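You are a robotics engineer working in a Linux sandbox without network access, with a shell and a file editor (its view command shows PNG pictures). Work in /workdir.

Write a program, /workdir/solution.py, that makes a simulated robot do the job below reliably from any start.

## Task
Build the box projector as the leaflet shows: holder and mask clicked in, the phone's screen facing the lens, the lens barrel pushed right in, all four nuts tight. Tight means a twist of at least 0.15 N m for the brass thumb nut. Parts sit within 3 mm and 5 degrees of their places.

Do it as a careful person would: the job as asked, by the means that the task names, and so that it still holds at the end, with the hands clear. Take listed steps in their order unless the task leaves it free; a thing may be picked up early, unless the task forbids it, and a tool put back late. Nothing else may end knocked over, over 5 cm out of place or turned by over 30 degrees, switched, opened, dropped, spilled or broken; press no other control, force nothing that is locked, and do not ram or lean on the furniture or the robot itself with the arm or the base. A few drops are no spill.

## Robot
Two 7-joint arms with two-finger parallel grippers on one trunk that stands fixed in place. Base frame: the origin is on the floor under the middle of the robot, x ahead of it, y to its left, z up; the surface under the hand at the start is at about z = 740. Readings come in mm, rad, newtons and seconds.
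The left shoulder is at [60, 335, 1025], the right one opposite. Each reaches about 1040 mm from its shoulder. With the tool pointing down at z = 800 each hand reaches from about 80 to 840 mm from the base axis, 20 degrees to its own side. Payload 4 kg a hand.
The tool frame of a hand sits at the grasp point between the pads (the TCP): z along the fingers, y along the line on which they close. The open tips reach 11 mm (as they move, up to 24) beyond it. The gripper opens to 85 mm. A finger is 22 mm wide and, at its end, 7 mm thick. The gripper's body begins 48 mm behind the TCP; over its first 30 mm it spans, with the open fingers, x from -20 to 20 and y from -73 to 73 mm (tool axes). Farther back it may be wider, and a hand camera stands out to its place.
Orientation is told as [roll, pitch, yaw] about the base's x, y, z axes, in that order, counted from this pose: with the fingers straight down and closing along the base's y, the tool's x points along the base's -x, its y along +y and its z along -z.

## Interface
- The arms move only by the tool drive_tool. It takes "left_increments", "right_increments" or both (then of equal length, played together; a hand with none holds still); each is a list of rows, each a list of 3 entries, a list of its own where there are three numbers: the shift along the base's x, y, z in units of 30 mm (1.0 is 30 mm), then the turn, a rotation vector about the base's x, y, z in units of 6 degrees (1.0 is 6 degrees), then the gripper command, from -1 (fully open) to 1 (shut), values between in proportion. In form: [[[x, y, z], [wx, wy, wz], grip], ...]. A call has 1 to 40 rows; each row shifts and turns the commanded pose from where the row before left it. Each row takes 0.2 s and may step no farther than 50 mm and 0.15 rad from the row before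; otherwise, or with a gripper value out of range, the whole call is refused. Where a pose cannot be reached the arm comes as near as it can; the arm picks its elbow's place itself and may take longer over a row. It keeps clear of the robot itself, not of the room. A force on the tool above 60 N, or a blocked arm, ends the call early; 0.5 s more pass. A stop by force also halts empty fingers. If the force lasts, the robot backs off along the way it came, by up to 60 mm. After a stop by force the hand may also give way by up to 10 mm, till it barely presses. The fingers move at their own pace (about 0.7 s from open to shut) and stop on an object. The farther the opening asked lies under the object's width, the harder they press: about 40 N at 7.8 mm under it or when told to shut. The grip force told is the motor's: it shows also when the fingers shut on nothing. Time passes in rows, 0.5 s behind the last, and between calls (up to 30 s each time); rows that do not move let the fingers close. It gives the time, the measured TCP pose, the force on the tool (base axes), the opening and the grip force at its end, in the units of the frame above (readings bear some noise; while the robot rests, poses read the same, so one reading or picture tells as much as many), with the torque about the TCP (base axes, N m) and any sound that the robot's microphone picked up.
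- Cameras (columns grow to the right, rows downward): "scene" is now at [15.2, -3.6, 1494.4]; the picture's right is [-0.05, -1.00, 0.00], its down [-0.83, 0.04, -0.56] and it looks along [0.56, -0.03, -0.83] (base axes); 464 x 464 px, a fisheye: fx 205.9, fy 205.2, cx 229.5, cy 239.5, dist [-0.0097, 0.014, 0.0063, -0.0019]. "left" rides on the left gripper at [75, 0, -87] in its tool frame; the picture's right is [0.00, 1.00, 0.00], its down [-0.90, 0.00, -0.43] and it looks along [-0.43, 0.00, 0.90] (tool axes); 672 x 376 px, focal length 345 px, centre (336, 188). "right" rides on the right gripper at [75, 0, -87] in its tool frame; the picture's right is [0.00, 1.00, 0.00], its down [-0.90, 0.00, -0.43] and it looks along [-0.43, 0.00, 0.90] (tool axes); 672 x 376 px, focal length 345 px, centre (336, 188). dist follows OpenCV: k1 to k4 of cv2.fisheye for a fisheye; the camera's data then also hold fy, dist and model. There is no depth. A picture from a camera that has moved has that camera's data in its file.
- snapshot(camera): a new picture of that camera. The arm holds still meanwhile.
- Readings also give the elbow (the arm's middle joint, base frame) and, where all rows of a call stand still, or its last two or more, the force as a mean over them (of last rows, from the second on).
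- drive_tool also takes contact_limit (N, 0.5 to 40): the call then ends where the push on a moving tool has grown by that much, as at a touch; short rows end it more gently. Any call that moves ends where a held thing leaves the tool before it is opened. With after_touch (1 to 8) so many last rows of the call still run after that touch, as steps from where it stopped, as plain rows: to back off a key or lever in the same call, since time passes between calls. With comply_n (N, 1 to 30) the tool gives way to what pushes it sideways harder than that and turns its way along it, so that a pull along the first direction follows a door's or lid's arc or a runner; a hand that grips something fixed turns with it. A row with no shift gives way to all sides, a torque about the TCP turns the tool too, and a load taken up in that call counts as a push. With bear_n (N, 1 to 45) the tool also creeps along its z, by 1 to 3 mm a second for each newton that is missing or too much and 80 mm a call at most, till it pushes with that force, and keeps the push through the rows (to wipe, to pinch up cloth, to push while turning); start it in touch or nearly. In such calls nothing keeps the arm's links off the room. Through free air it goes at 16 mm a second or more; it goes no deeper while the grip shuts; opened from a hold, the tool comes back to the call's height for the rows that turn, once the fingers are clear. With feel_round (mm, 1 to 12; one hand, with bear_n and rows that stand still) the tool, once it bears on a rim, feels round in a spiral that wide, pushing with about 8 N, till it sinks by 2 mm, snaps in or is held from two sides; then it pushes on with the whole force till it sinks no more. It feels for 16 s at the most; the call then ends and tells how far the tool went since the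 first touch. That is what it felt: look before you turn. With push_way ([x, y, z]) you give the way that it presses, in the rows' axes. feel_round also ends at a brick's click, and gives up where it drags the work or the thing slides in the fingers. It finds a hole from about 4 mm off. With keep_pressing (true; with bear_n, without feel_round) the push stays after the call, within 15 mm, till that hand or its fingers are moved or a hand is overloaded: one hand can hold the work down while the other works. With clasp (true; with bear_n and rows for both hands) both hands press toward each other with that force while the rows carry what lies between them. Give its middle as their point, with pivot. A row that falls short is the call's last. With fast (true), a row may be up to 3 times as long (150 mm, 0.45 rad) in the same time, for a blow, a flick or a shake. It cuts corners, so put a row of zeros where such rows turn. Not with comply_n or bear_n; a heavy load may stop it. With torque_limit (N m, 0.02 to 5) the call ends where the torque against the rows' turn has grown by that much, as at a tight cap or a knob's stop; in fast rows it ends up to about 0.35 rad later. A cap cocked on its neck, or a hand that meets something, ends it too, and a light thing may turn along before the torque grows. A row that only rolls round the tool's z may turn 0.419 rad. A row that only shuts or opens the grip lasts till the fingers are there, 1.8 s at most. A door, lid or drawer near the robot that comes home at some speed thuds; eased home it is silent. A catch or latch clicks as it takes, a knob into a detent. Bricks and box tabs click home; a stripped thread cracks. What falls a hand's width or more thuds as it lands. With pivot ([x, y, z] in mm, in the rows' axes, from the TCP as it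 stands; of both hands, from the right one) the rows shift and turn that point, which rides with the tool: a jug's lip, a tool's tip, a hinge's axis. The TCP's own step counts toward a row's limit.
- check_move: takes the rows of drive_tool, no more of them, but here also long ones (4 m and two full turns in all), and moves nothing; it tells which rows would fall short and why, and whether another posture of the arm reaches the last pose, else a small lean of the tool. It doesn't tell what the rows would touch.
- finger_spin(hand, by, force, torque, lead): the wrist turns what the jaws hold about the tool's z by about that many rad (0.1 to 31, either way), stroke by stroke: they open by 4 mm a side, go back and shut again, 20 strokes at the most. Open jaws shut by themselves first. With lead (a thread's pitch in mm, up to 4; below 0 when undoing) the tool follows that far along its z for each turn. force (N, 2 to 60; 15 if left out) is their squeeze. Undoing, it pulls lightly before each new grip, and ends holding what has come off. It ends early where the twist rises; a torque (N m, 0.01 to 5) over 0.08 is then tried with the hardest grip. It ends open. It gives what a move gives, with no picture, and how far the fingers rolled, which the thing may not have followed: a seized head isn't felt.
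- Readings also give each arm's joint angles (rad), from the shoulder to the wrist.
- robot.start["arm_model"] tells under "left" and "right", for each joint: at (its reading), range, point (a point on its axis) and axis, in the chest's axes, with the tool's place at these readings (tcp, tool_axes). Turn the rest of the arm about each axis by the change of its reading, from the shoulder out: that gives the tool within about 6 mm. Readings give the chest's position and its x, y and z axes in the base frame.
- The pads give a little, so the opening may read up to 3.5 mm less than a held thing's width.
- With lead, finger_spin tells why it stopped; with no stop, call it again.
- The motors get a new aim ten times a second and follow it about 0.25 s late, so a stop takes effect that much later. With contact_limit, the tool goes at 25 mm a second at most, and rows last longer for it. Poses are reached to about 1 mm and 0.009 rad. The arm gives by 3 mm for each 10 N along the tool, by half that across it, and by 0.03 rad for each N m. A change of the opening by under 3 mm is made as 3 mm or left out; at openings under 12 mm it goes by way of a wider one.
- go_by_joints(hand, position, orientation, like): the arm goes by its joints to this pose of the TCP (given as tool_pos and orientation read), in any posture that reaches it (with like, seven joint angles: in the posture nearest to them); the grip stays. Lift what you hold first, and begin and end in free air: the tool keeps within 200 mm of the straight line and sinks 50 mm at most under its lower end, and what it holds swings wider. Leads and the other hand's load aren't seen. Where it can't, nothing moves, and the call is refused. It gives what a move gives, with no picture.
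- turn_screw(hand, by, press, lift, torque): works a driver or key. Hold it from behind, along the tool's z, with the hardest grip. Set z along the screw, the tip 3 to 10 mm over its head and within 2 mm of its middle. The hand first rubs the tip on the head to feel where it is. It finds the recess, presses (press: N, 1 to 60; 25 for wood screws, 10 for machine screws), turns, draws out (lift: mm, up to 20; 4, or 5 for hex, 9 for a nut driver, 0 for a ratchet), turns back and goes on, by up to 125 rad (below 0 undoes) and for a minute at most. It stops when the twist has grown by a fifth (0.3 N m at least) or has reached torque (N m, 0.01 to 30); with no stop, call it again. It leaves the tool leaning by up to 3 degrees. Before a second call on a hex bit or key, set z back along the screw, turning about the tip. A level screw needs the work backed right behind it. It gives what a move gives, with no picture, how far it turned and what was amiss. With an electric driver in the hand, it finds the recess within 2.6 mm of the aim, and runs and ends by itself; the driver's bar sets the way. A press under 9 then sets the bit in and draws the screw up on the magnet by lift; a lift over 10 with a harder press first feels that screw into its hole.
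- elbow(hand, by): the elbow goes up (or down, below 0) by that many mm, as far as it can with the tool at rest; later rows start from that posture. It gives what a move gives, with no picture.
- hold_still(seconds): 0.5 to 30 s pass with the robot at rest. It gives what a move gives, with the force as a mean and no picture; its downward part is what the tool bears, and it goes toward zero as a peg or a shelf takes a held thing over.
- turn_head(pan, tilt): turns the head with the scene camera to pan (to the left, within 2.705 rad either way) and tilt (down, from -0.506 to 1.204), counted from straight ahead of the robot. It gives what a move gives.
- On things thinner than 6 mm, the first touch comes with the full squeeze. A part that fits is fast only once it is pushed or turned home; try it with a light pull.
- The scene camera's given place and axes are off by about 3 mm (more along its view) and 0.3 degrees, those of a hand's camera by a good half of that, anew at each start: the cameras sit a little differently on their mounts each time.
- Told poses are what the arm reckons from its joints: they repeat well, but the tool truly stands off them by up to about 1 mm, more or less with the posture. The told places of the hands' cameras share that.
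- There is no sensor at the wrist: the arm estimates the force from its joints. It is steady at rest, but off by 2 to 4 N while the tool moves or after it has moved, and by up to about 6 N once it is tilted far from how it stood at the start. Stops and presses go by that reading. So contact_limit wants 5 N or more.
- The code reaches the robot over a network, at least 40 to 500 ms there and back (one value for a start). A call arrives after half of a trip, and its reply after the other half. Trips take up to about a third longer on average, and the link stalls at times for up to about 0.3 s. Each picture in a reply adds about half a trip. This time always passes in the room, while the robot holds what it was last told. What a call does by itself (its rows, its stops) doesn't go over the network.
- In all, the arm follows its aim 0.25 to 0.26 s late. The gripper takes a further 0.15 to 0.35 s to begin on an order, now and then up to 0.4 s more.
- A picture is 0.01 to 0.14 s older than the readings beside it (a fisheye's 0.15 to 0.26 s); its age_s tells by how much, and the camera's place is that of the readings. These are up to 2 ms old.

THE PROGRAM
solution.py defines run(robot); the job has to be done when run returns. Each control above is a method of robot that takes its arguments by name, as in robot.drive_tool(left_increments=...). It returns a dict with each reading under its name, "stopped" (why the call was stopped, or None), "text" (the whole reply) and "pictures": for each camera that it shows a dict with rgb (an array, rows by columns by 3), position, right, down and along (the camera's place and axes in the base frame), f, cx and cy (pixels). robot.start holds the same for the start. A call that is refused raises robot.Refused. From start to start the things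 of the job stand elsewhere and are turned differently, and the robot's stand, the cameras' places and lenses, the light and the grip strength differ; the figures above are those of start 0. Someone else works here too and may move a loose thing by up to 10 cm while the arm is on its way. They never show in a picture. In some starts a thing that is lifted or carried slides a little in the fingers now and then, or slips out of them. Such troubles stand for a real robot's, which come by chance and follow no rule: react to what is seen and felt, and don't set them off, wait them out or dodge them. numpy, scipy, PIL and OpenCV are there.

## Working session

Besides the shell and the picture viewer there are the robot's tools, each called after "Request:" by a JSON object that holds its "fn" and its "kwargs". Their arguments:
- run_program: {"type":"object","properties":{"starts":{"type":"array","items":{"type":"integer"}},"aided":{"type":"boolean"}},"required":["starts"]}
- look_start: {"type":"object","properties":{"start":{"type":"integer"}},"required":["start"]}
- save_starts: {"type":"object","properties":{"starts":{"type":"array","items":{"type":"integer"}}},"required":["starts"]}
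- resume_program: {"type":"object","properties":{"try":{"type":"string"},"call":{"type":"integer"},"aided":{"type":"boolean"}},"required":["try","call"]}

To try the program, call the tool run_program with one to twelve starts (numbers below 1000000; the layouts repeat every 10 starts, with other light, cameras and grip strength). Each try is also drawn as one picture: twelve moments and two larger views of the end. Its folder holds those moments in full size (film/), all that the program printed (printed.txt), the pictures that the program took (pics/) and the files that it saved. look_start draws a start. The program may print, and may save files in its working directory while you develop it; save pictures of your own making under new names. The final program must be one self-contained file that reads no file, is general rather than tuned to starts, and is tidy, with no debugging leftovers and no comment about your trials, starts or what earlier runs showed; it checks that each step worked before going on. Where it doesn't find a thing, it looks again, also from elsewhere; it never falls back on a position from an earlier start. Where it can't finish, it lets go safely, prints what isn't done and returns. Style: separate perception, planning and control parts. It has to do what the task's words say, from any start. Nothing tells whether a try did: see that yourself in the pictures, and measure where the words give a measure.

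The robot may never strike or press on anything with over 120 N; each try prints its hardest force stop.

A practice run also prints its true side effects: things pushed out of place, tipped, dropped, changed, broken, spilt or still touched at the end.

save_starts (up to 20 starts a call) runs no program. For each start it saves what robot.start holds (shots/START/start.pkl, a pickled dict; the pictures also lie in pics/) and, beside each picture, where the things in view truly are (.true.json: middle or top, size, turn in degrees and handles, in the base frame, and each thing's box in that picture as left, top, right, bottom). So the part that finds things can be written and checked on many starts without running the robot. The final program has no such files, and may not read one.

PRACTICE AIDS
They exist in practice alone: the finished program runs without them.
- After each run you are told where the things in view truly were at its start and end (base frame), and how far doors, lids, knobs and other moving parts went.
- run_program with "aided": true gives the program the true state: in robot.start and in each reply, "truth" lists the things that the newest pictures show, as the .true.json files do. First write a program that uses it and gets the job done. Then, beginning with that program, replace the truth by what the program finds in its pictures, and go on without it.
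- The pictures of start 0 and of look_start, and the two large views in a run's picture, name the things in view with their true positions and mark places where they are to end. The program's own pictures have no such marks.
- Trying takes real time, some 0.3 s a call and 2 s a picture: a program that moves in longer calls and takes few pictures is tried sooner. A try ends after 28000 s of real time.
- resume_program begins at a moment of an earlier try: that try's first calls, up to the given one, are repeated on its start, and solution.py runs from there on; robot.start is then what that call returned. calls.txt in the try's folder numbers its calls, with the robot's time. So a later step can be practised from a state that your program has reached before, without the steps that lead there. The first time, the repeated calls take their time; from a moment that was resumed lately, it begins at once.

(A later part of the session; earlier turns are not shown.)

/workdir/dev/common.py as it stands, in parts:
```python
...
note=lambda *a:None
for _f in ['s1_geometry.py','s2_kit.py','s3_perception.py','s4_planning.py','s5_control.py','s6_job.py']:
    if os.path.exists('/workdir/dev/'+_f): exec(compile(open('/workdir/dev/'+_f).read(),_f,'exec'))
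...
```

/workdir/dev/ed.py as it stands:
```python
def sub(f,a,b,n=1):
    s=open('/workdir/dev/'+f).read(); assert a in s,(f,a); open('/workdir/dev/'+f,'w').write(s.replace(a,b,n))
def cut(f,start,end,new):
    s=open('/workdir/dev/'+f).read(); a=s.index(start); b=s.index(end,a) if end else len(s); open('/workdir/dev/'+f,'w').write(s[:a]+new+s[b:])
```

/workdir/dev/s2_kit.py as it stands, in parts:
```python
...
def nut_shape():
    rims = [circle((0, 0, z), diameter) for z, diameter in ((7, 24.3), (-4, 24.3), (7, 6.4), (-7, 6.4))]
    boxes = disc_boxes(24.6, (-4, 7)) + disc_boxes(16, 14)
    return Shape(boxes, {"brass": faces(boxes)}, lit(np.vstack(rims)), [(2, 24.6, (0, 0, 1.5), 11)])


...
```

```bash
cd /workdir/dev; cat t_x.py; echo; cat t_v.py; echo; cat t_d.py; echo; cat t_plan.py; cat v.py
```

```text
from common import *
import re,subprocess
L=open('/workdir/runs/015_start103/log.txt').read().split('\n')
ns=[]; last=[]
for l in L:
    m=re.search(r'look l v(\d+)',l)
    if m: cur=int(m[1])
    if 'sight nut' in l or 'approach nut' in l: ns.append((cur,'sight' in l))
for n,held in ns:
    v=lv('015_start103',n)
    t=min((t for t in v.truth if 'nut' in t['name']),key=lambda t:np.linalg.norm(apply(inverse(v.frame),t['centre'])-v.tool[:3,3]))
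    c=apply(inverse(v.frame),t['centre'])
    if t['tilt']>2: continue
    f=refine(NUT.shape,pose_of(c),[v],(2,2,.05,.1,.1,.1))
    m=match_edges(NUT.shape,f.pose,v,2); r=np.linalg.norm(m.points[:,:2],axis=1)
    out=v.project(apply(f.pose,m.points*(1+1/r[:,None]*(1,1,0))))-v.project(apply(f.pose,m.points))
    k=(out*m.normals).sum(1); d=-m.errors(f.pose)/k
    g=lambda s:'%5.2f(%d)'%(np.median(d[s&(m.weights>.3)]) if (s&(m.weights>.3)).any() else 9,(s&(m.weights>.3)).sum())
    near=(apply(f.pose,m.points)-f.pose[:3,3])[:,:2]@unit((v.eye-c)[:2])>0
    top=np.abs(m.points[:,2]-7)<.01; bot=np.abs(m.points[:,2]+4)<.01
    print(n,held,'hole',g(top&(r<5)),'top near',g(top&(r>5)&near),'far',g(top&(r>5)&~near),'bottom',g(bot),'flank',g(~top&~bot), 'free fit',difference(refine(NUT.shape,f.pose,[v],(3,3,3,1,1,1)).pose,f.pose)[:3])

import sys; from common import *
run=sys.argv[1]; ns=[int(a) for a in sys.argv[2:]]
sheet([bgr(load(run,'v%03d'%n)) for n in ns],'v.png',2)
for n in ns[:1]:
    for t in load(run,'v%03d'%n)['truth'] or []: print(t['name'],t['centre'],t['yaw'],t['tilt'])

from common import *
import common,time,sys
common.note=lambda *a:print(*a)
for run in sys.argv[1:]:
    vs=[lv(run,n) for n in range(11,21)]; w=vs[-1].wood
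    fx=[Solid(BASE.boxes,np.eye(4)),*fixtures()]
    for k in (LID,HOLDER,NUT,POST):
        t0=time.time(); out=detect(k,k.count,vs,fx,box((-620, 620), (-380, 215), 0)); fx+=[Solid(k.shape.boxes,p) for p in out]; print(time.time()-t0)

from common import *
import time,sys
K={k.name:k for k in KINDS}
for s in map(int,sys.argv[1:]):
    arms=[kin(s,'left'),kin(s,'right')]
    for a,x in zip(arms,(330,-330)): a.partner=[Solid(hand_boxes(85),viewpoint(60*Z,390,heading_of((x,-110)),-38))]
    parts=[[K[k],p,False] for k,p in pickle.load(open('found%d.pkl'%s,'rb'))]
    tp=true_parts(s)
    for p in parts:
        if p[0] in (NUT,POST) and 0.05<abs(p[1][2,2])<.999: p[1]=min((q for k,q in tp if k is p[0]),key=lambda q:apart(q,p[1])[0])
    fx=fixtures()
    print('== layout',s)
    for seat in leaflet_steps():
        for it in range(4):
            t0=time.time()
            loose=[p for p in parts if p[0] is seat.kind and not p[2]]
            obs=lambda me: fx+[Solid(p[0].shape.boxes,p[1]) for p in parts if p is not me]
            cs=[(best_carry(arms,p[1],seat,obs(p)),p) for p in loose]; cs=[c for c in cs if c[0]]
            if not cs:
                for p in loose:
                    c=plan_carry(arms,p[1],seat,obs(p))
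                    if c: cs=[(c,p)]; break
            if not cs: print('\n',seat.kind.name,'NO PLAN',loose[0][1][:3,3],time.time()-t0); pickle.dump([(k.name,p,d) for k,p,d in parts],open('/tmp/noplan%d.pkl'%s,'wb')); loose[0][1]=seat.pose; loose[0][2]=True; break
            c,p=min(cs,key=lambda c:c[0].cost)
            print('%s %s %.0f%s'%(seat.kind.name[:5],c.arm.side[0],c.cost,'' if c.seat is seat else ' VIA'),end=', ')
            p[1]=c.place.pose
            if c.seat is seat: p[2]=True; break
    print()
import pickle,cv2,numpy as np,glob
def load(run,name): return pickle.load(open(glob.glob(f'/workdir/runs/{run}*/**/{name}.pkl',recursive=True)[0],'rb'))
def bgr(p): return np.ascontiguousarray(p['rgb'][...,::-1])
def sheet(ims,out,cols=2):
    h=max(i.shape[0] for i in ims); w=max(i.shape[1] for i in ims)
    ims=[cv2.copyMakeBorder(i,0,h-i.shape[0],0,w-i.shape[1],0) for i in ims]
    while len(ims)%cols: ims.append(ims[0]*0)
    cv2.imwrite('/workdir/pics/'+out,np.vstack([np.hstack(ims[i:i+cols]) for i in range(0,len(ims),cols)]))
def proj(p,P):
    d=np.asarray(P,float)-np.array(p['position']); z=d@np.array(p['along'])
    return np.stack([p['cx']+p['f']*(d@np.array(p['right']))/z,p['cy']+p['f']*(d@np.array(p['down']))/z],-1)
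def rect(p,o,u,v,w,h,s=5,grid=10):
    """plane view centred on o, u right, v up; w,h mm"""
    a=(np.arange(int(w*s))+.5)/s-w/2; b=h/2-(np.arange(int(h*s))+.5)/s
    P=np.array(o,float)+a[None,:,None]*np.array(u,float)+b[:,None,None]*np.array(v,float)
    uv=proj(p,P).astype(np.float32)-0.5
    im=cv2.remap(bgr(p),uv[...,0],uv[...,1],cv2.INTER_CUBIC)
    if grid:
        for k in range(-int(w/2/grid),int(w/2/grid)+1):
            for l in range(-int(h/2/grid),int(h/2/grid)+1):
                cv2.circle(im,(int((k*grid+w/2)*s),int((h/2-l*grid)*s)),2 if (k==0 and l==0) else 1,(0,255,0) if k*l else (0,0,255),-1)
    return im
```

```bash
cd /workdir/dev; cp s*.py old/; python t_x.py; python - <<'E'
from ed import *
sub('s2_kit.py','((7, 24.3), (-4, 24.3), (7, 6.4), (-7, 6.4))','((7, 24.3), (-3.4, 24.3), (7, 6.0), (-7, 6.0))')
E
echo; python t_x.py
```

```text
176 False hole -0.35(16) top near  0.37(18) far  0.17(18) bottom -0.44(16) flank  0.01(10) free fit [-0.04  0.16  0.47]
177 False hole -0.19(16) top near  0.22(18) far  0.15(18) bottom -0.14(16) flank -0.04(9) free fit [-0.16 -0.04 -0.06]
182 True hole -0.32(16) top near  0.10(13) far -0.13(12) bottom -0.54(13) flank  9.00(0) free fit [ 0.   -1.75 -2.09]
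184 True hole -0.37(16) top near  0.16(13) far  0.13(13) bottom -0.61(13) flank  9.00(0) free fit [-0.11 -1.99 -2.24]
198 False hole -0.39(16) top near  0.24(18) far -0.02(18) bottom -0.39(19) flank -0.20(10) free fit [-0.72 -0.54 -1.65]
199 False hole -0.24(16) top near -0.03(18) far -0.03(18) bottom -0.46(17) flank -0.13(10) free fit [-1.2  -0.82 -2.11]
200 True hole -0.14(16) top near  0.06(15) far -0.30(15) bottom -0.41(15) flank  9.00(0) free fit [ 1.66 -0.   -2.45]
202 True hole -0.17(16) top near  0.06(15) far -0.22(15) bottom -0.43(14) flank  9.00(0) free fit [ 1.67 -0.03 -2.33]
204 True hole -0.20(16) top near -0.02(14) far -0.26(14) bottom -0.28(15) flank  9.00(0) free fit [ 1.18 -0.01 -1.8 ]
216 False hole -0.35(16) top near  0.35(18) far  0.17(18) bottom -0.37(16) flank -0.03(10) free fit [-0.06 -0.11  0.47]
217 False hole -0.24(16) top near  0.26(18) far  0.16(18) bottom -0.33(15) flank -0.13(10) free fit [ 0.19 -0.74 -1.24]
218 True hole -0.09(16) top near -0.02(14) far -0.19(14) bottom -0.67(14) flank  9.00(0) free fit [-0.67  2.38 -3.18]
220 True hole -0.07(16) top near  0.06(14) far -0.03(14) bottom -0.51(12) flank  9.00(0) free fit [-0.48  2.11 -2.46]
222 True hole -0.14(16) top near  0.04(14) far -0.07(14) bottom -0.66(13) flank  9.00(0) free fit [-0.6   2.18 -2.69]
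224 True hole -0.06(16) top near  0.06(14) far -0.12(14) bottom -0.67(13) flank  9.00(0) free fit [-0.53  2.33 -2.83]
240 False hole -0.02(16) top near  0.04(18) far -0.05(18) bottom -0.45(13) flank  0.01(10) free fit [ 0.02 -0.07  0.03]
241 False hole -0.16(16) top near -0.01(18) far -0.21(18) bottom -0.21(19) flank -0.06(10) free fit [-0.75  0.34 -1.4 ]
242 True hole -0.09(16) top near -0.00(13) far -0.16(14) bottom -0.77(14) flank  9.00(0) free fit [-0.5   2.18 -2.84]
250 False hole -0.18(16) top near -0.02(15) far -0.12(16) bottom -0.44(17) flank  0.28(5) free fit [-1.38  2.23 -3.55]

176 False hole -0.17(16) top near  0.32(18) far  0.22(18) bottom  9.00(0) flank -0.14(27) free fit [0.14 0.14 0.9 ]
177 False hole -0.01(16) top near  0.16(18) far  0.19(18) bottom  9.00(0) flank -0.03(26) free fit [ 0.23 -0.07  0.52]
182 True hole -0.10(16) top near  0.10(13) far -0.13(12) bottom  9.00(0) flank -0.27(13) free fit [ 0.12 -0.84 -1.  ]
184 True hole -0.14(16) top near  0.10(13) far  0.04(13) bottom  9.00(0) flank -0.32(13) free fit [-0.05 -0.79 -0.83]
198 False hole -0.19(16) top near  0.22(18) far  0.01(18) bottom  9.00(0) flank -0.30(29) free fit [-0.54 -0.43 -1.21]
199 False hole -0.04(16) top near -0.01(18) far -0.03(18) bottom  9.00(0) flank -0.13(29) free fit [-0.74 -0.52 -1.34]
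200 True hole  0.07(16) top near -0.00(15) far -0.27(15) bottom  9.00(0) flank -0.15(15) free fit [ 0.58 -0.04 -0.93]
202 True hole  0.04(16) top near  0.04(15) far -0.24(15) bottom  9.00(0) flank -0.25(14) free fit [ 0.78 -0.01 -1.14]
204 True hole  0.03(16) top near -0.07(15) far -0.15(15) bottom  9.00(0) flank -0.13(15) free fit [ 0.45  0.04 -0.69]
216 False hole -0.19(16) top near  0.32(18) far  0.19(18) bottom  9.00(0) flank -0.20(27) free fit [-0.07 -0.2   0.38]
217 False hole -0.04(16) top near  0.25(18) far  0.17(18) bottom  9.00(0) flank -0.15(25) free fit [ 0.2  -0.55 -0.8 ]
218 True hole  0.10(16) top near  0.01(14) far -0.24(14) bottom  9.00(0) flank -0.39(14) free fit [-0.4   1.46 -2.08]
220 True hole  0.14(16) top near  0.04(14) far -0.06(14) bottom  9.00(0) flank -0.43(12) free fit [-0.24  1.34 -1.53]
222 True hole  0.05(16) top near  0.08(14) far -0.13(14) bottom  9.00(0) flank -0.32(14) free fit [-0.24  1.02 -1.29]
224 True hole  0.13(16) top near  0.07(14) far -0.15(14) bottom  9.00(0) flank -0.41(12) free fit [-0.31  1.42 -1.76]
240 False hole  0.16(16) top near  0.06(18) far -0.09(18) bottom  9.00(0) flank -0.04(28) free fit [ 0.    0.12 -0.15]
241 False hole  0.05(16) top near -0.05(18) far -0.15(18) bottom  9.00(0) flank -0.06(28) free fit [-0.36  0.16 -0.63]
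242 True hole  0.12(16) top near  0.02(13) far -0.18(14) bottom  9.00(0) flank -0.39(13) free fit [-0.28  1.36 -1.86]
250 False hole  0.03(16) top near  0.02(15) far -0.15(16) bottom  9.00(0) flank -0.24(22) free fit [-0.88  1.5  -2.38]
```

```bash
cd /workdir/dev; ./lg 015 103 | grep -v '] \. ' | cut -c1-190 | head -230 | tail -190
```

```text
[116 310] anchor right [0.06 -0.01 0.03 -0. -0. -0.] q 0.94 355
[116 310] sight phone slid [0.08 0.13 -0.4 -0.08 0.15 0.16] off [0.28 -0.86 21.78 -0.02 0.44 0.02] q 0.74 352 TRUE-fit [0.1 0.6 -0.6] yaw 135.0 tilt 90
[118 314] slide to 12 at [-0.13 0.06 12.05 0.15 -0.06 -0.02] F [-0.6, 0.1, -2.2]
[119 318] slide to -9.0 at [1.07 0.46 0.2 0.27 -0.06 -0.02] F [-1.2, 0.2, -0.6]
[122 320] anchor left [0.12 0.04 0.08 0.05 -0. 0.] q 0.94 269
[122 320] anchor right [-0.03 0.05 -0.07 -0.01 0.01 0.01] q 0.95 337
[122 320] sight phone slid [0.08 -0.04 0.13 0. 0.27 0.19] off [0.03 0.01 0.45 0.22 0.06 0.06] q 0.62 284 TRUE-fit [0.3 0.8 -0.4] yaw -97.0 tilt 90
[127 328] anchor left [-0.14 0. 0.18 0.01 0.01 -0.05] q 0.97 325
[127 328] anchor right [0. -0.01 0.08 -0.01 0. -0.] q 0.97 337
[127 328] HOME phone [-0.22 0.24 0.46 0.17 1.55 -0.04] q 0.75 456 TRUE-fit [0.4 0.7 -0.1] yaw -77.0 tilt 90
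[127 328] CARRY mask right [365.01 -67.9 28.88] -> [12. 0. 32.]
[136 354] approach mask [0.04 -0.05 0. 0.66 0.01 -0.09] q 0.82 276 TRUE-fit [-1. -0.7 -0.5] yaw 0.0 tilt 0
[139 358] approach mask [0.05 -0.09 0.01 0.64 0.01 -0.13] q 0.64 517 TRUE-fit [-1. -0.7 -0.5] yaw 0.0 tilt 0
[148 377] anchor right [-1.07 -0.11 -0.36 -0. -0.02 -0.1] q 0.98 327
[148 377] anchor left [-0.46 -0.88 0.99 -0.04 -0.08 -0.07] q 0.91 322
[148 377] sight mask slid [-0.1 0.78 -0.93 -0.1 0.04 -0.02] off [1.15 1.02 121.58 -0.14 -0.07 -0.05] q 0.75 486 TRUE-fit [0.1 0.9 0.2] yaw -90.0 tilt 0
[152 384] anchor right [-0.01 -0.08 -0.53 0.02 -0.02 0.09] q 0.99 256
[152 384] anchor left [-0.07 -0.01 0.05 -0.03 -0.04 -0.02] q 0.88 268
[152 384] sight mask slid [-0.21 0.07 0.81 0.19 0.06 -0.16] off [1.05 -0.2 15.03 0.43 0.09 -0.21] q 0.66 421 TRUE-fit [-0.1 0.2 -1.] yaw -90.0 tilt 0
[154 389] slide to 3 at [-0.38 -0.09 3.11 -0.03 -0.03 0.24] F [2.2, -0.6, -0.2]
[155 393] slide to -17.4 at [-0.67 -0.29 0.73 0.32 0.09 0.08] F [2.1, -2.2, 1.5]
[160 398] anchor right [-0.4 -0.08 0. 0. -0. -0.05] q 0.98 297
[160 398] anchor left [-0.12 0.09 -0.04 -0.02 -0.02 -0.02] q 0.89 285
[160 398] HOME mask [-0.17 0.45 0.63 0.69 0.44 0.35] q 0.80 565 TRUE-fit [0. 0. 0.] yaw -90.0 tilt 0
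[160 398] CARRY post left [-410.96 -59.23 26.88] -> [98. 70. 37.]
[167 416] approach post [0.75 -0.81 0.64 0.14 0.17 1.63] q 0.83 152 TRUE-fit [-1.8 0. 0.5] yaw -90.0 tilt 0
[170 421] approach post [0.77 -0.56 1.16 0.07 0.19 1.36] q 0.84 304 TRUE-fit [-1.8 -0.2 -0.] yaw -90.0 tilt 0
[179 438] anchor left [0.97 0.67 -0.61 -0.02 -0.03 0.09] q 0.96 175
[179 438] anchor right [0.64 0.11 1. -0.01 0.05 0.03] q 0.95 292
[179 438] sight post slid [0.28 -0.39 0.51 -0.56 -0.6 -0.07] off [0.19 -1. 117.3 -0.93 -0.52 -0.19] q 0.71 200 TRUE-fit [-1.2 1. 0.7] yaw -90.0 tilt 1
[183 442] anchor left [-0.06 -0.23 -0.11 0.03 0.04 0.11] q 0.89 174
[183 442] anchor right [0.12 -0.01 0.02 -0.01 0.02 -0.] q 0.95 271
[183 442] sight post slid [0.2 -0.37 -0.94 0.18 -0.43 -0.32] off [-0.56 -0.13 94.23 0.25 0.01 -0.49] q 0.66 214 TRUE-fit [-0.4 1.1 1.8] yaw -90.0 tilt 1
[185 447] slide to 85 at [-0.2 0.16 86.53 0.08 0.01 0.04] F [-2.0, 0.3, -0.7]
[188 449] anchor left [0.03 0.27 0.06 0.01 0.01 0.1] q 0.92 184
[188 449] anchor right [-0.04 0.13 -0.11 -0. 0.02 0.08] q 0.95 271
[188 449] sight post slid [0.2 -0.3 -0.78 0.18 -0.38 -0.27] off [-0.03 -0.56 85.89 0.13 0.05 -0.02] q 0.75 220 TRUE-fit [-1. 1.6 2.1] yaw -90.0 tilt 0
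[189 455] slide to 7 at [0.2 -0.43 8.29 0.02 -0.12 -0.1] F [-1.1, -0.1, 0.2]
[190 458] slide to -9.0 at [0.59 -0.45 -0.21 -0.04 -0.01 -0.02] F [-0.9, -1.0, -0.8]
[193 460] anchor left [0.14 0.55 0.43 -0. -0.01 -0.12] q 0.97 75
[193 460] anchor right [0.09 0.15 0.04 -0.02 0.01 0.] q 0.96 232
[193 460] sight post slid [0.14 0.23 1.01 -0.63 -0.24 0.16] off [0.29 -0.53 0.75 -0.61 0.09 0.52] q 0.88 158 TRUE-fit [-0.3 1.5 2.2] yaw -90.0 tilt 1
[198 466] anchor left [-0. -0.33 -0.79 0.01 0.01 0.05] q 0.96 195
[198 466] anchor right [0.03 -0.02 -0. -0.02 0.01 0.01] q 0.96 232
[198 466] HOME post [0.26 -0.67 -0.31 -0.56 0.09 -0.09] q 0.85 297 TRUE-fit [0. 1. 0.] yaw -90.0 tilt 0
[198 466] CARRY post left [-395.94 -118.47 19.07] -> [-98. 70. 37.]
[203 476] approach post [-0.66 0.34 0.92 -0.35 0.05 1.88] q 0.61 162 TRUE-fit [-0.4 -0.9 -1.] yaw 16.0 tilt 0
[206 482] approach post [-0.6 0.26 1.13 -0.62 -0.05 1.93] q 0.62 337 TRUE-fit [-0.5 -0.8 -1.2] yaw 16.0 tilt 0
[214 497] anchor left [0.64 -0.22 1.04 -0.01 0.01 -0.07] q 0.88 144
[214 497] anchor right [0.12 0.01 0.12 -0.01 0.01 -0.03] q 0.95 232
[214 497] sight post slid [0.24 0.04 -0.29 0.13 -0.15 -0.2] off [-0.18 0.29 115.74 0.29 0.22 0.13] q 0.70 261 TRUE-fit [0.2 0.7 1.3] yaw -90.0 tilt 0
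[218 502] anchor left [-0.43 0.28 -0.13 -0. -0. -0.] q 0.88 142
[218 502] anchor right [-0.04 -0.03 -0.01 -0.01 0.01 0.02] q 0.95 232
[218 502] sight post slid [-0.03 0.07 -0.08 0.13 -0.05 -0.3] off [0.05 -0.22 95.5 -0.11 0.06 -0.49] q 0.65 261 TRUE-fit [-0. 0.2 0.5] yaw -90.0 tilt 0
[220 507] slide to 85 at [-0.2 -0.1 84.11 0. -0.45 0.03] F [-0.8, -0.3, -0.6]
[223 509] anchor left [0.24 -0.17 -0.09 -0. -0. 0.02] q 0.90 143
[223 509] anchor right [0.15 -0. 0.05 -0. 0. -0.] q 0.96 232
[223 509] sight post slid [-0.14 0.05 -0.23 0.17 -0.06 -0.23] off [-0.45 0.08 84.37 0.05 -0.51 0.07] q 0.66 260 TRUE-fit [-0.6 -0.1 0.6] yaw -90.0 tilt 1
[224 514] slide to 7 at [-0.35 0.2 6.37 0.05 -0.51 0.07] F [-0.8, -0.6, 1.1]
[225 517] slide to -9.0 at [-0.55 0.42 -0.83 0.04 -0.4 0.07] F [-1.3, 0.1, 0.3]
[228 519] anchor left [-0.26 0.19 -0.45 -0.01 0.02 0.] q 0.95 81
[228 519] anchor right [-0.17 0.04 -0.04 -0.01 0.01 -0.01] q 0.95 228
[228 519] sight post slid [-0.6 0. -0.93 -0.01 -0.26 0.22] off [-0.79 0.17 -1.33 -0.13 -0.56 0.53] q 0.71 114 TRUE-fit [0.8 0.8 1.3] yaw -90.0 tilt 1
[233 526] anchor left [0.38 -0.2 0.32 -0.01 -0. -0.04] q 0.94 115
[233 526] anchor right [0.03 -0.01 0. -0. 0. 0.] q 0.96 228
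[233 526] HOME post [-0.42 0.08 -1.12 -0.02 0.69 0.16] q 0.75 231 TRUE-fit [0. 1. 0.] yaw -90.0 tilt 0
[233 526] CARRY post left [-65.41 -221.71 19.82] -> [98. -70. 37.]
[238 535] approach post [-0.56 -0.43 -0.21 -0.04 0.42 -0.24] q 0.83 161 TRUE-fit [1. 0.1 -0.6] yaw -162.0 tilt 0
[241 540] approach post [-0.81 -0.52 -1.34 -0.03 0.43 -0.32] q 0.83 313 TRUE-fit [1.2 0.2 0.5] yaw -162.0 tilt 0
[249 554] anchor left [-0.07 -0.48 -0.55 -0.02 0. -0.08] q 0.99 168
[249 554] anchor right [-0.04 -0.02 -0.02 0. 0. 0.01] q 0.96 229
[249 554] sight post slid [-0.53 -0.16 -0.85 -0.28 -0.24 -0.22] off [0.05 0.09 117.14 -0.25 -0.54 -0.02] q 0.70 266 TRUE-fit [1. -0.1 0.9] yaw -180.0 tilt 1
[253 559] anchor left [-0.17 0.33 0.17 -0.02 0.02 0.06] q 0.95 181
[253 559] anchor right [-0.01 -0.05 0.04 -0. 0.01 0.01] q 0.96 229
[253 559] sight post slid [0.28 -0.1 0.46 -0.17 0.11 -0.26] off [0.29 -0.07 96.13 0.28 0.3 -0.12] q 0.76 264 TRUE-fit [0.7 0.1 0.9] yaw -180.0 tilt 0
[255 563] slide to 85 at [-0.11 0.11 84.63 -0.23 0.13 -0.12] F [-0.8, -1.1, 0.4]
[258 565] anchor left [0.04 -0.14 -0.22 -0.03 0.02 0.] q 0.97 182
[258 565] anchor right [-0.06 0.01 -0.05 -0.01 0.01 0.02] q 0.96 229
[258 565] sight post slid [-0.03 -0.09 -0.04 -0.17 0. -0.25] off [-0.15 0.18 85.31 -0.21 0.17 -0.11] q 0.78 262 TRUE-fit [0.2 0.8 0.7] yaw -180.0 tilt 1
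[259 570] slide to 7 at [-0.35 -0.08 6.61 -0.21 0.12 -0.11] F [-0.7, -0.9, 0.0]
[260 573] slide to -9.0 at [0.14 0.24 2.21 -0.21 0.12 -0.11] F [-0.8, -0.7, 0.2]
[263 574] anchor left [0.24 -0.02 0.01 0.01 0.05 0.14] q 1.00 130
[263 574] anchor right [0.59 -0.4 0.48 -0.03 0.05 0.12] q 0.99 171
[263 574] sight post slid [-0.34 0.04 -0.22 -0.05 0.16 -0.37] off [-0.74 0.27 2.07 -0.09 0.23 -0.37] q 0.84 183 TRUE-fit [1.7 0.7 0.9] yaw -180.0 tilt 1
[265 579] slide to -10.8 at [-0.67 -0.09 2.17 -0.04 -0. 0.03] F [-1.2, 0.7, 0.3]
[268 581] anchor left [0.05 -0.02 -0.06 -0.02 0.03 -0.1] q 0.99 136
[268 581] anchor right [-0.03 0.06 -0.16 -0.02 0.01 0.01] q 0.97 152
[268 581] sight post slid [-0.01 0.04 0.2 -0.07 0.2 -0.42] off [-0.74 0.19 2.46 -0.03 0.17 0.08] q 0.83 184 TRUE-fit [1.7 0.8 0.5] yaw -179.0 tilt 1
[270 586] slide to -10.8 at [-0.54 -0.01 2.36 -0.03 0.17 0.08] F [-1.6, 1.1, -1.0]
[273 587] anchor left [0.14 -0.12 0.15 -0. 0.03 0.02] q 0.99 138
[273 587] anchor right [0.09 -0.01 0.08 -0.02 0.01 0.02] q 0.98 149
[273 587] sight post slid [-0.17 0.04 -0.23 -0.1 0.1 -0.4] off [-0.75 0.32 2.03 -0.01 0.47 0.09] q 0.78 181 TRUE-fit [1.8 0.7 1.] yaw -179.0 tilt 0
[275 592] slide to -10.8 at [-0.5 1.17 2.03 0.06 -0.16 -0.09] F [-1.7, 0.7, -0.1]
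[278 594] anchor left [-0.01 0.46 -0.05 0.02 0.01 0.05] q 1.00 127
[278 594] anchor right [0.12 -0.05 0.06 -0.01 0.02 0.1] q 1.00 152
[278 594] sight post slid [-0.16 0.01 0.53 -0.2 0.83 -0.38] off [-0.54 0.46 2.66 0.16 0.83 -0.12] q 0.80 182 TRUE-fit [1.5 0.5 0.3] yaw -179.0 tilt 0
[280 599] slide to -10.8 at [-0.53 -0.19 2.35 -0.06 0.25 -0.01] F [-0.3, 2.9, -0.5]
[283 600] anchor left [-0.35 -0.44 -0.3 0. 0.03 0.06] q 1.00 126
[283 600] anchor right [-0.08 0.04 -0.02 0. 0.02 -0.06] q 0.97 141
[283 600] sight post slid [-0.47 0. -1.25 -0.04 -0.19 -0.28] off [-0.75 -0.1 1.45 0.21 0.04 0.03] q 0.81 184 TRUE-fit [1.7 0.1 1.5] yaw -179.0 tilt 0
[288 608] anchor left [0.52 0.03 0.32 0.02 -0.04 -0.08] q 0.97 201
[288 608] anchor right [-0.2 0.21 -0.36 0.03 -0.02 -0.07] q 0.97 199
[288 608] HOME post [-1.57 -0.04 2.16 0.18 0.43 -0.33] q 0.93 312 TRUE-fit [1. 0. 3.] yaw -179.0 tilt 1
[288 608] CARRY post left [-316.39 -128.45 19.63] -> [-98. -70. 37.]
[293 617] approach post [-0.96 0.79 0.67 -0.26 0.08 0.81] q 0.83 171 TRUE-fit [-0.7 -1.3 -1.3] yaw -157.0 tilt 0
[296 622] approach post [-1.07 0.75 0.51 -0.28 0.19 0.72] q 0.79 338 TRUE-fit [-0.5 -1.3 -1.1] yaw -157.0 tilt 0
[304 634] anchor left [-0.07 -0.03 0.28 0. -0. 0.04] q 0.97 116
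[304 634] anchor right [0.07 0.04 -0.01 0.01 -0.01 -0.06] q 0.95 208
[304 634] sight post slid [-1.29 -0.22 -2.33 -0.43 -0.25 -0.41] off [-0.95 0.07 114.21 -0.37 -0.43 -0.41] q 0.84 273 TRUE-fit [1. -0.1 1.8] yaw -180.0 tilt 1
[308 638] anchor left [-0.11 0.03 0.01 -0.01 0. -0.04] q 0.97 114
[308 638] anchor right [0.02 -0.02 0.02 0.01 -0.01 0.02] q 0.96 209
[308 638] sight post slid [0.11 -0.22 0.12 -0.48 0.01 -0.14] off [0.11 -0.51 95.21 -0.07 0.1 0.3] q 0.84 270 TRUE-fit [0.9 0.5 0.8] yaw -179.0 tilt 0
[310 642] slide to 85 at [-0.29 -0.41 84.51 -0.01 0.1 -0.16] F [0.1, -1.2, -0.2]
[313 644] anchor left [-0.17 0.13 0.09 -0.01 0.01 0.01] q 0.96 105
[313 644] anchor right [-0.08 0. -0.05 0. -0.01 -0.02] q 0.95 208
[313 644] sight post slid [-0.13 -0.22 -0.19 -0.42 -0.04 -0.13] off [-0.28 -0.44 84.61 0.05 0.05 -0.16] q 0.77 270 TRUE-fit [1.3 0.4 1.4] yaw -180.0 tilt 0
[314 649] slide to 7 at [-0.25 0.4 5.52 0.05 0.05 -0.16] F [-1.3, -2.0, 0.3]
[315 652] slide to -9.0 at [-0.65 0.43 -1.68 0.05 0.05 -0.16] F [-0.8, 0.1, -0.2]
[318 654] anchor left [-0.09 0.24 -0.37 0.02 -0. 0.07] q 1.00 59
[318 654] anchor right [-0.01 0.04 0.07 -0. 0.01 -0.04] q 0.97 193
[318 654] sight post slid [-0.15 -0.08 -0.29 -0.31 -0.11 -0.49] off [-0.8 0.47 -1.58 0.15 -0.07 -0.59] q 0.80 157 TRUE-fit [1.8 -0.5 1.6] yaw -180.0 tilt 0
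[323 660] anchor left [-0.06 -0.07 0.07 0.01 -0.01 -0.] q 1.00 85
[323 660] anchor right [0.01 -0.03 -0.03 -0.01 0.01 0.02] q 0.97 193
[323 660] HOME post [-0.81 0.54 -1.48 0.26 0.52 -0.6] q 0.86 275 TRUE-fit [1. 0. 0.] yaw -180.0 tilt 0
[323 660] CARRY blue panel right [334.89 132.25 25.99] -> [0. 70. 38.]
[330 687] approach blue panel [-0.13 -1.32 -0.02 -0.85 -0. -0.21] q 0.50 121 TRUE-fit [0.2 1.1 0.] yaw -90.0 tilt 0
[333 692] approach blue panel [-0.18 -1.24 -0.01 -0.37 -0.01 -0.22] q 0.45 239 TRUE-fit [0.3 1. 0.] yaw -90.0 tilt 0
[342 706] anchor right [-0.24 0.51 -0.58 0.01 -0.04 -0.06] q 0.99 165
[342 706] anchor left [-1.59 -1.28 1.37 -0. -0.06 -0.25] q 0.93 209
[342 706] sight blue panel slid [0.83 0.17 -0.92 0.36 0.42 0.07] off [1.13 -0.04 114.12 0.24 0.42 -0.07] q 0.81 263 TRUE-fit [-0.1 1. 0.9] yaw -90.0 tilt 0
[346 711] anchor right [-0.2 -0.17 -0.33 0.01 -0.04 0.03] q 0.99 159
[346 711] anchor left [0.02 -0.08 -0.04 -0.02 -0.03 -0.07] q 0.97 166
[346 711] sight blue panel slid [-0.04 -0.04 -0.33 0.03 -0.47 0.05] off [0.25 0.17 82.11 0. -0.52 -0.1] q 0.78 270 TRUE-fit [-0.3 0.8 0.9] yaw -90.0 tilt 1
[348 715] slide to 72 at [0.24 -0.05 71.99 -0.21 0.22 0.28] F [2.4, 0.6, 0.8]
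[351 717] anchor right [-0.08 0.03 0.05 -0. -0.03 -0.01] q 0.99 156
[351 717] anchor left [0.07 0. -0.06 -0.02 -0.02 -0.01] q 0.96 166
[351 717] sight blue panel slid [-0.13 -0.08 0.15 -0.03 -0.08 0.04] off [0.12 -0.13 72.39 -0.27 0.16 0.27] q 0.80 258 TRUE-fit [-0.1 1.1 1.6] yaw -90.0 tilt 0
[352 722] slide to 7 at [0. -0.37 6.09 -0.27 0.16 0.27] F [3.1, -1.7, 0.3]
[353 725] slide to -9.0 at [0.2 -0.15 -1.2 -0.27 0.05 0.27] F [2.0, -0.9, 1.9]
[356 727] anchor right [0.29 -0.15 -0.44 0.02 -0.02 -0.01] q 0.96 113
[356 727] anchor left [0.09 -0.07 -0.07 -0.02 -0.01 -0.02] q 0.98 164
[356 727] sight blue panel slid [1.85 0.12 0.16 0.19 0.07 -0.02] off [1.76 0.31 -0.63 -0.07 0.15 0.22] q 0.95 126 TRUE-fit [-1.8 0.7 0.6] yaw -90.0 tilt 0
[361 733] anchor right [-0.24 0.25 0.29 0.01 -0.02 0.02] q 1.00 144
[361 733] anchor left [0.1 0.07 -0.02 -0.01 -0.01 0.02] q 0.96 161
[361 733] HOME blue panel [-0.01 1.65 -0.65 2.74 0.12 0.26] q 0.94 204 TRUE-fit [0. 0. 0.] yaw -90.0 tilt 0
[361 733] CARRY blue panel right [335.02 176.26 25.98] -> [0. -70. 38.]
[366 743] approach blue panel [-0.09 0.16 0.04 2.08 -0. 0.06] q 0.68 156 TRUE-fit [0.1 -0.4 -0.] yaw -90.0 tilt 0
[369 747] approach blue panel [-0.13 0.18 0.1 1.9 0.01 -0.03] q 0.61 269 TRUE-fit [0.1 -0.4 -0.1] yaw -90.0 tilt 0
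[377 761] anchor right [-0.18 -0.32 0.15 -0. 0. -0.05] q 0.98 64
[377 761] anchor left [-0.04 0.33 -0.09 -0.01 -0.01 0.11] q 0.96 158
[377 761] sight blue panel slid [0.46 -0.11 0.06 -0.14 -0.19 0.04] off [0.37 0.42 113.73 -0.13 -0.03 -0.02] q 0.83 247 TRUE-fit [0.6 0.6 0.3] yaw -90.0 tilt 0
[381 766] anchor right [-0.23 -0.21 0.05 -0. 0. 0.05] q 1.00 59
[381 766] anchor left [0.13 -0.28 -0.03 -0.01 -0. -0.12] q 0.95 169
[381 766] sight blue panel slid [-0.5 -0.07 -1.21 -0.01 0.98 0.] off [-1.15 0.12 81.36 -0. 0.94 -0.11] q 0.81 230 TRUE-fit [1.1 0.9 1.6] yaw -90.0 tilt 0
[383 770] slide to 72 at [0.33 -0.34 71.76 0.32 0.14 -0.13] F [2.2, -1.4, 0.3]
[386 772] anchor right [0.15 -0.03 -0.88 -0. -0.01 0.02] q 1.00 63
[386 772] anchor left [0.02 -0.03 0. -0.01 -0. -0.02] q 0.97 161
[386 772] sight blue panel slid [1.05 -0.06 -0.51 0.13 -0.37 -0.08] off [1.24 -0.19 72.14 0.46 -0.22 -0.22] q 0.80 215 TRUE-fit [-0.2 0.2 1.9] yaw -90.0 tilt 1
[387 777] slide to 7 at [0.69 0.05 5.7 0.24 0.3 0.38] F [2.1, 0.0, 1.1]
[388 780] slide to -9.0 at [1.15 0.43 -1.52 0.24 0.35 0.27] F [2.9, 0.0, 1.8]
[391 782] anchor right [0.17 0.14 -0.24 0. -0. 0.08] q 0.98 60
[391 782] anchor left [0.03 0.06 -0.08 -0.01 -0.01 0.] q 0.97 159
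[391 782] sight blue panel slid [-0.56 0.06 1.67 0.17 -1.45 -0.03] off [0.17 0.41 0.41 0.27 -1.15 0.24] q 0.84 78 TRUE-fit [-0.2 0.6 -0.4] yaw -90.0 tilt 0
[396 788] anchor right [-0.22 0.11 0.86 0.01 0. -0.14] q 1.00 103
[396 788] anchor left [0.08 0.08 -0.02 -0.01 -0.01 0.02] q 0.96 160
[396 788] HOME blue panel [-0. 0.54 -0.15 0.39 -0.48 0.38] q 0.82 219 TRUE-fit [1. 1. 0.] yaw -90.0 tilt 0
[396 788] CARRY lens panel right [365.02 15. 25.73] -> [98. 0. 38.]
[401 797] approach lens panel [0.13 -0.75 0.07 -0.25 0. -0.16] q 0.63 223 TRUE-fit [-0.2 0.8 0.2] yaw -90.0 tilt 0
[404 802] approach lens panel [0.18 -0.77 0.13 -0.03 0.01 -0.11] q 0.62 436 TRUE-fit [-0.2 0.8 0.1] yaw -90.0 tilt 0
[412 818] anchor right [0.22 0.03 0.53 0.01 0. 0.] q 1.00 129
[412 818] anchor left [-0.07 0.34 -0.02 -0. -0.02 0.11] q 0.98 156
[412 818] sight lens panel slid [0.31 -0.2 -0.31 0.06 -0.75 0.19] off [-0.18 0.2 113.23 0. -0.59 0.24] q 0.91 430 TRUE-fit [0.2 0.8 0.8] yaw -180.0 tilt 1
[416 823] anchor right [-0.22 0.08 -0.26 0. 0.01 0.05] q 1.00 119
[416 823] anchor left [0.07 -0.3 0.05 -0.01 -0. -0.12] q 0.95 171
[416 823] sight lens panel slid [0.2 -0.05 0.1 -0.09 -0.58 0.12] off [0.57 0.07 82.1 0.08 -0.09 -0.23] q 0.79 425 TRUE-fit [0.4 0.9 0.9] yaw 180.0 tilt 0
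[418 827] slide to 72 at [0.07 -0.2 71.9 -0.03 -0.09 -0.23] F [2.1, 1.2, 0.0]
[421 829] anchor right [0.19 -0.13 0.17 0.01 0.01 -0.01] q 1.00 122
[421 829] anchor left [-0.01 0. -0.04 -0.01 0. -0.02] q 0.98 162
[421 829] sight lens panel slid [0.27 0.25 -0.29 -0.26 -0.73 0.11] off [-0.17 0.31 71.86 -0.18 -0.25 -0.23] q 0.84 401 TRUE-fit [0.2 0.7 1.1] yaw 180.0 tilt 0
[422 834] slide to 7 at [0.19 -0.21 6.67 0.22 -0.14 0.29] F [3.2, 0.5, 1.1]
[423 837] slide to -9.0 at [-0.21 0.22 -1.24 0.1 -0.14 0.29] F [3.5, 0.6, 1.8]
[426 839] anchor right [-0.09 -0.02 -0.42 0. -0. 0.] q 0.99 58
[426 839] anchor left [0.13 0.01 -0.2 -0.01 0.02 -0.] q 0.98 142
[426 839] sight lens panel slid [0.23 -0.95 0.37 0.8 -0.63 0.07] off [0.15 -1.63 -0.55 1.01 -0.04 0.26] q 0.80 201 TRUE-fit [0.9 1.6 0.6] yaw -180.0 tilt 0
[431 846] anchor right [0.1 -0.1 -0.03 0.01 0.01 0.03] q 1.00 143
[431 846] anchor left [0. -0.09 -0.01 -0.01 0.01 0.] q 0.97 145
[431 846] HOME lens panel [-0.12 -2.14 -1.28 0.22 -0.4 0.11] q 0.85 274 TRUE-fit [0. 0. 0.] yaw -180.0 tilt 0
[431 846] CARRY plain red panel right [365. 86.26 26.01] -> [-98. 0. 38.]
[436 859] approach plain red panel [-0.03 -1.71 0.13 -1.07 0. -0.01] q 0.51 142 TRUE-fit [0. 1.5 -0.1] yaw -90.0 tilt 0
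[439 864] approach plain red panel [-0.04 -2.07 0.25 -1.44 0. -0.07] q 0.49 290 TRUE-fit [0. 1.8 -0.3] yaw -90.0 tilt 0
```

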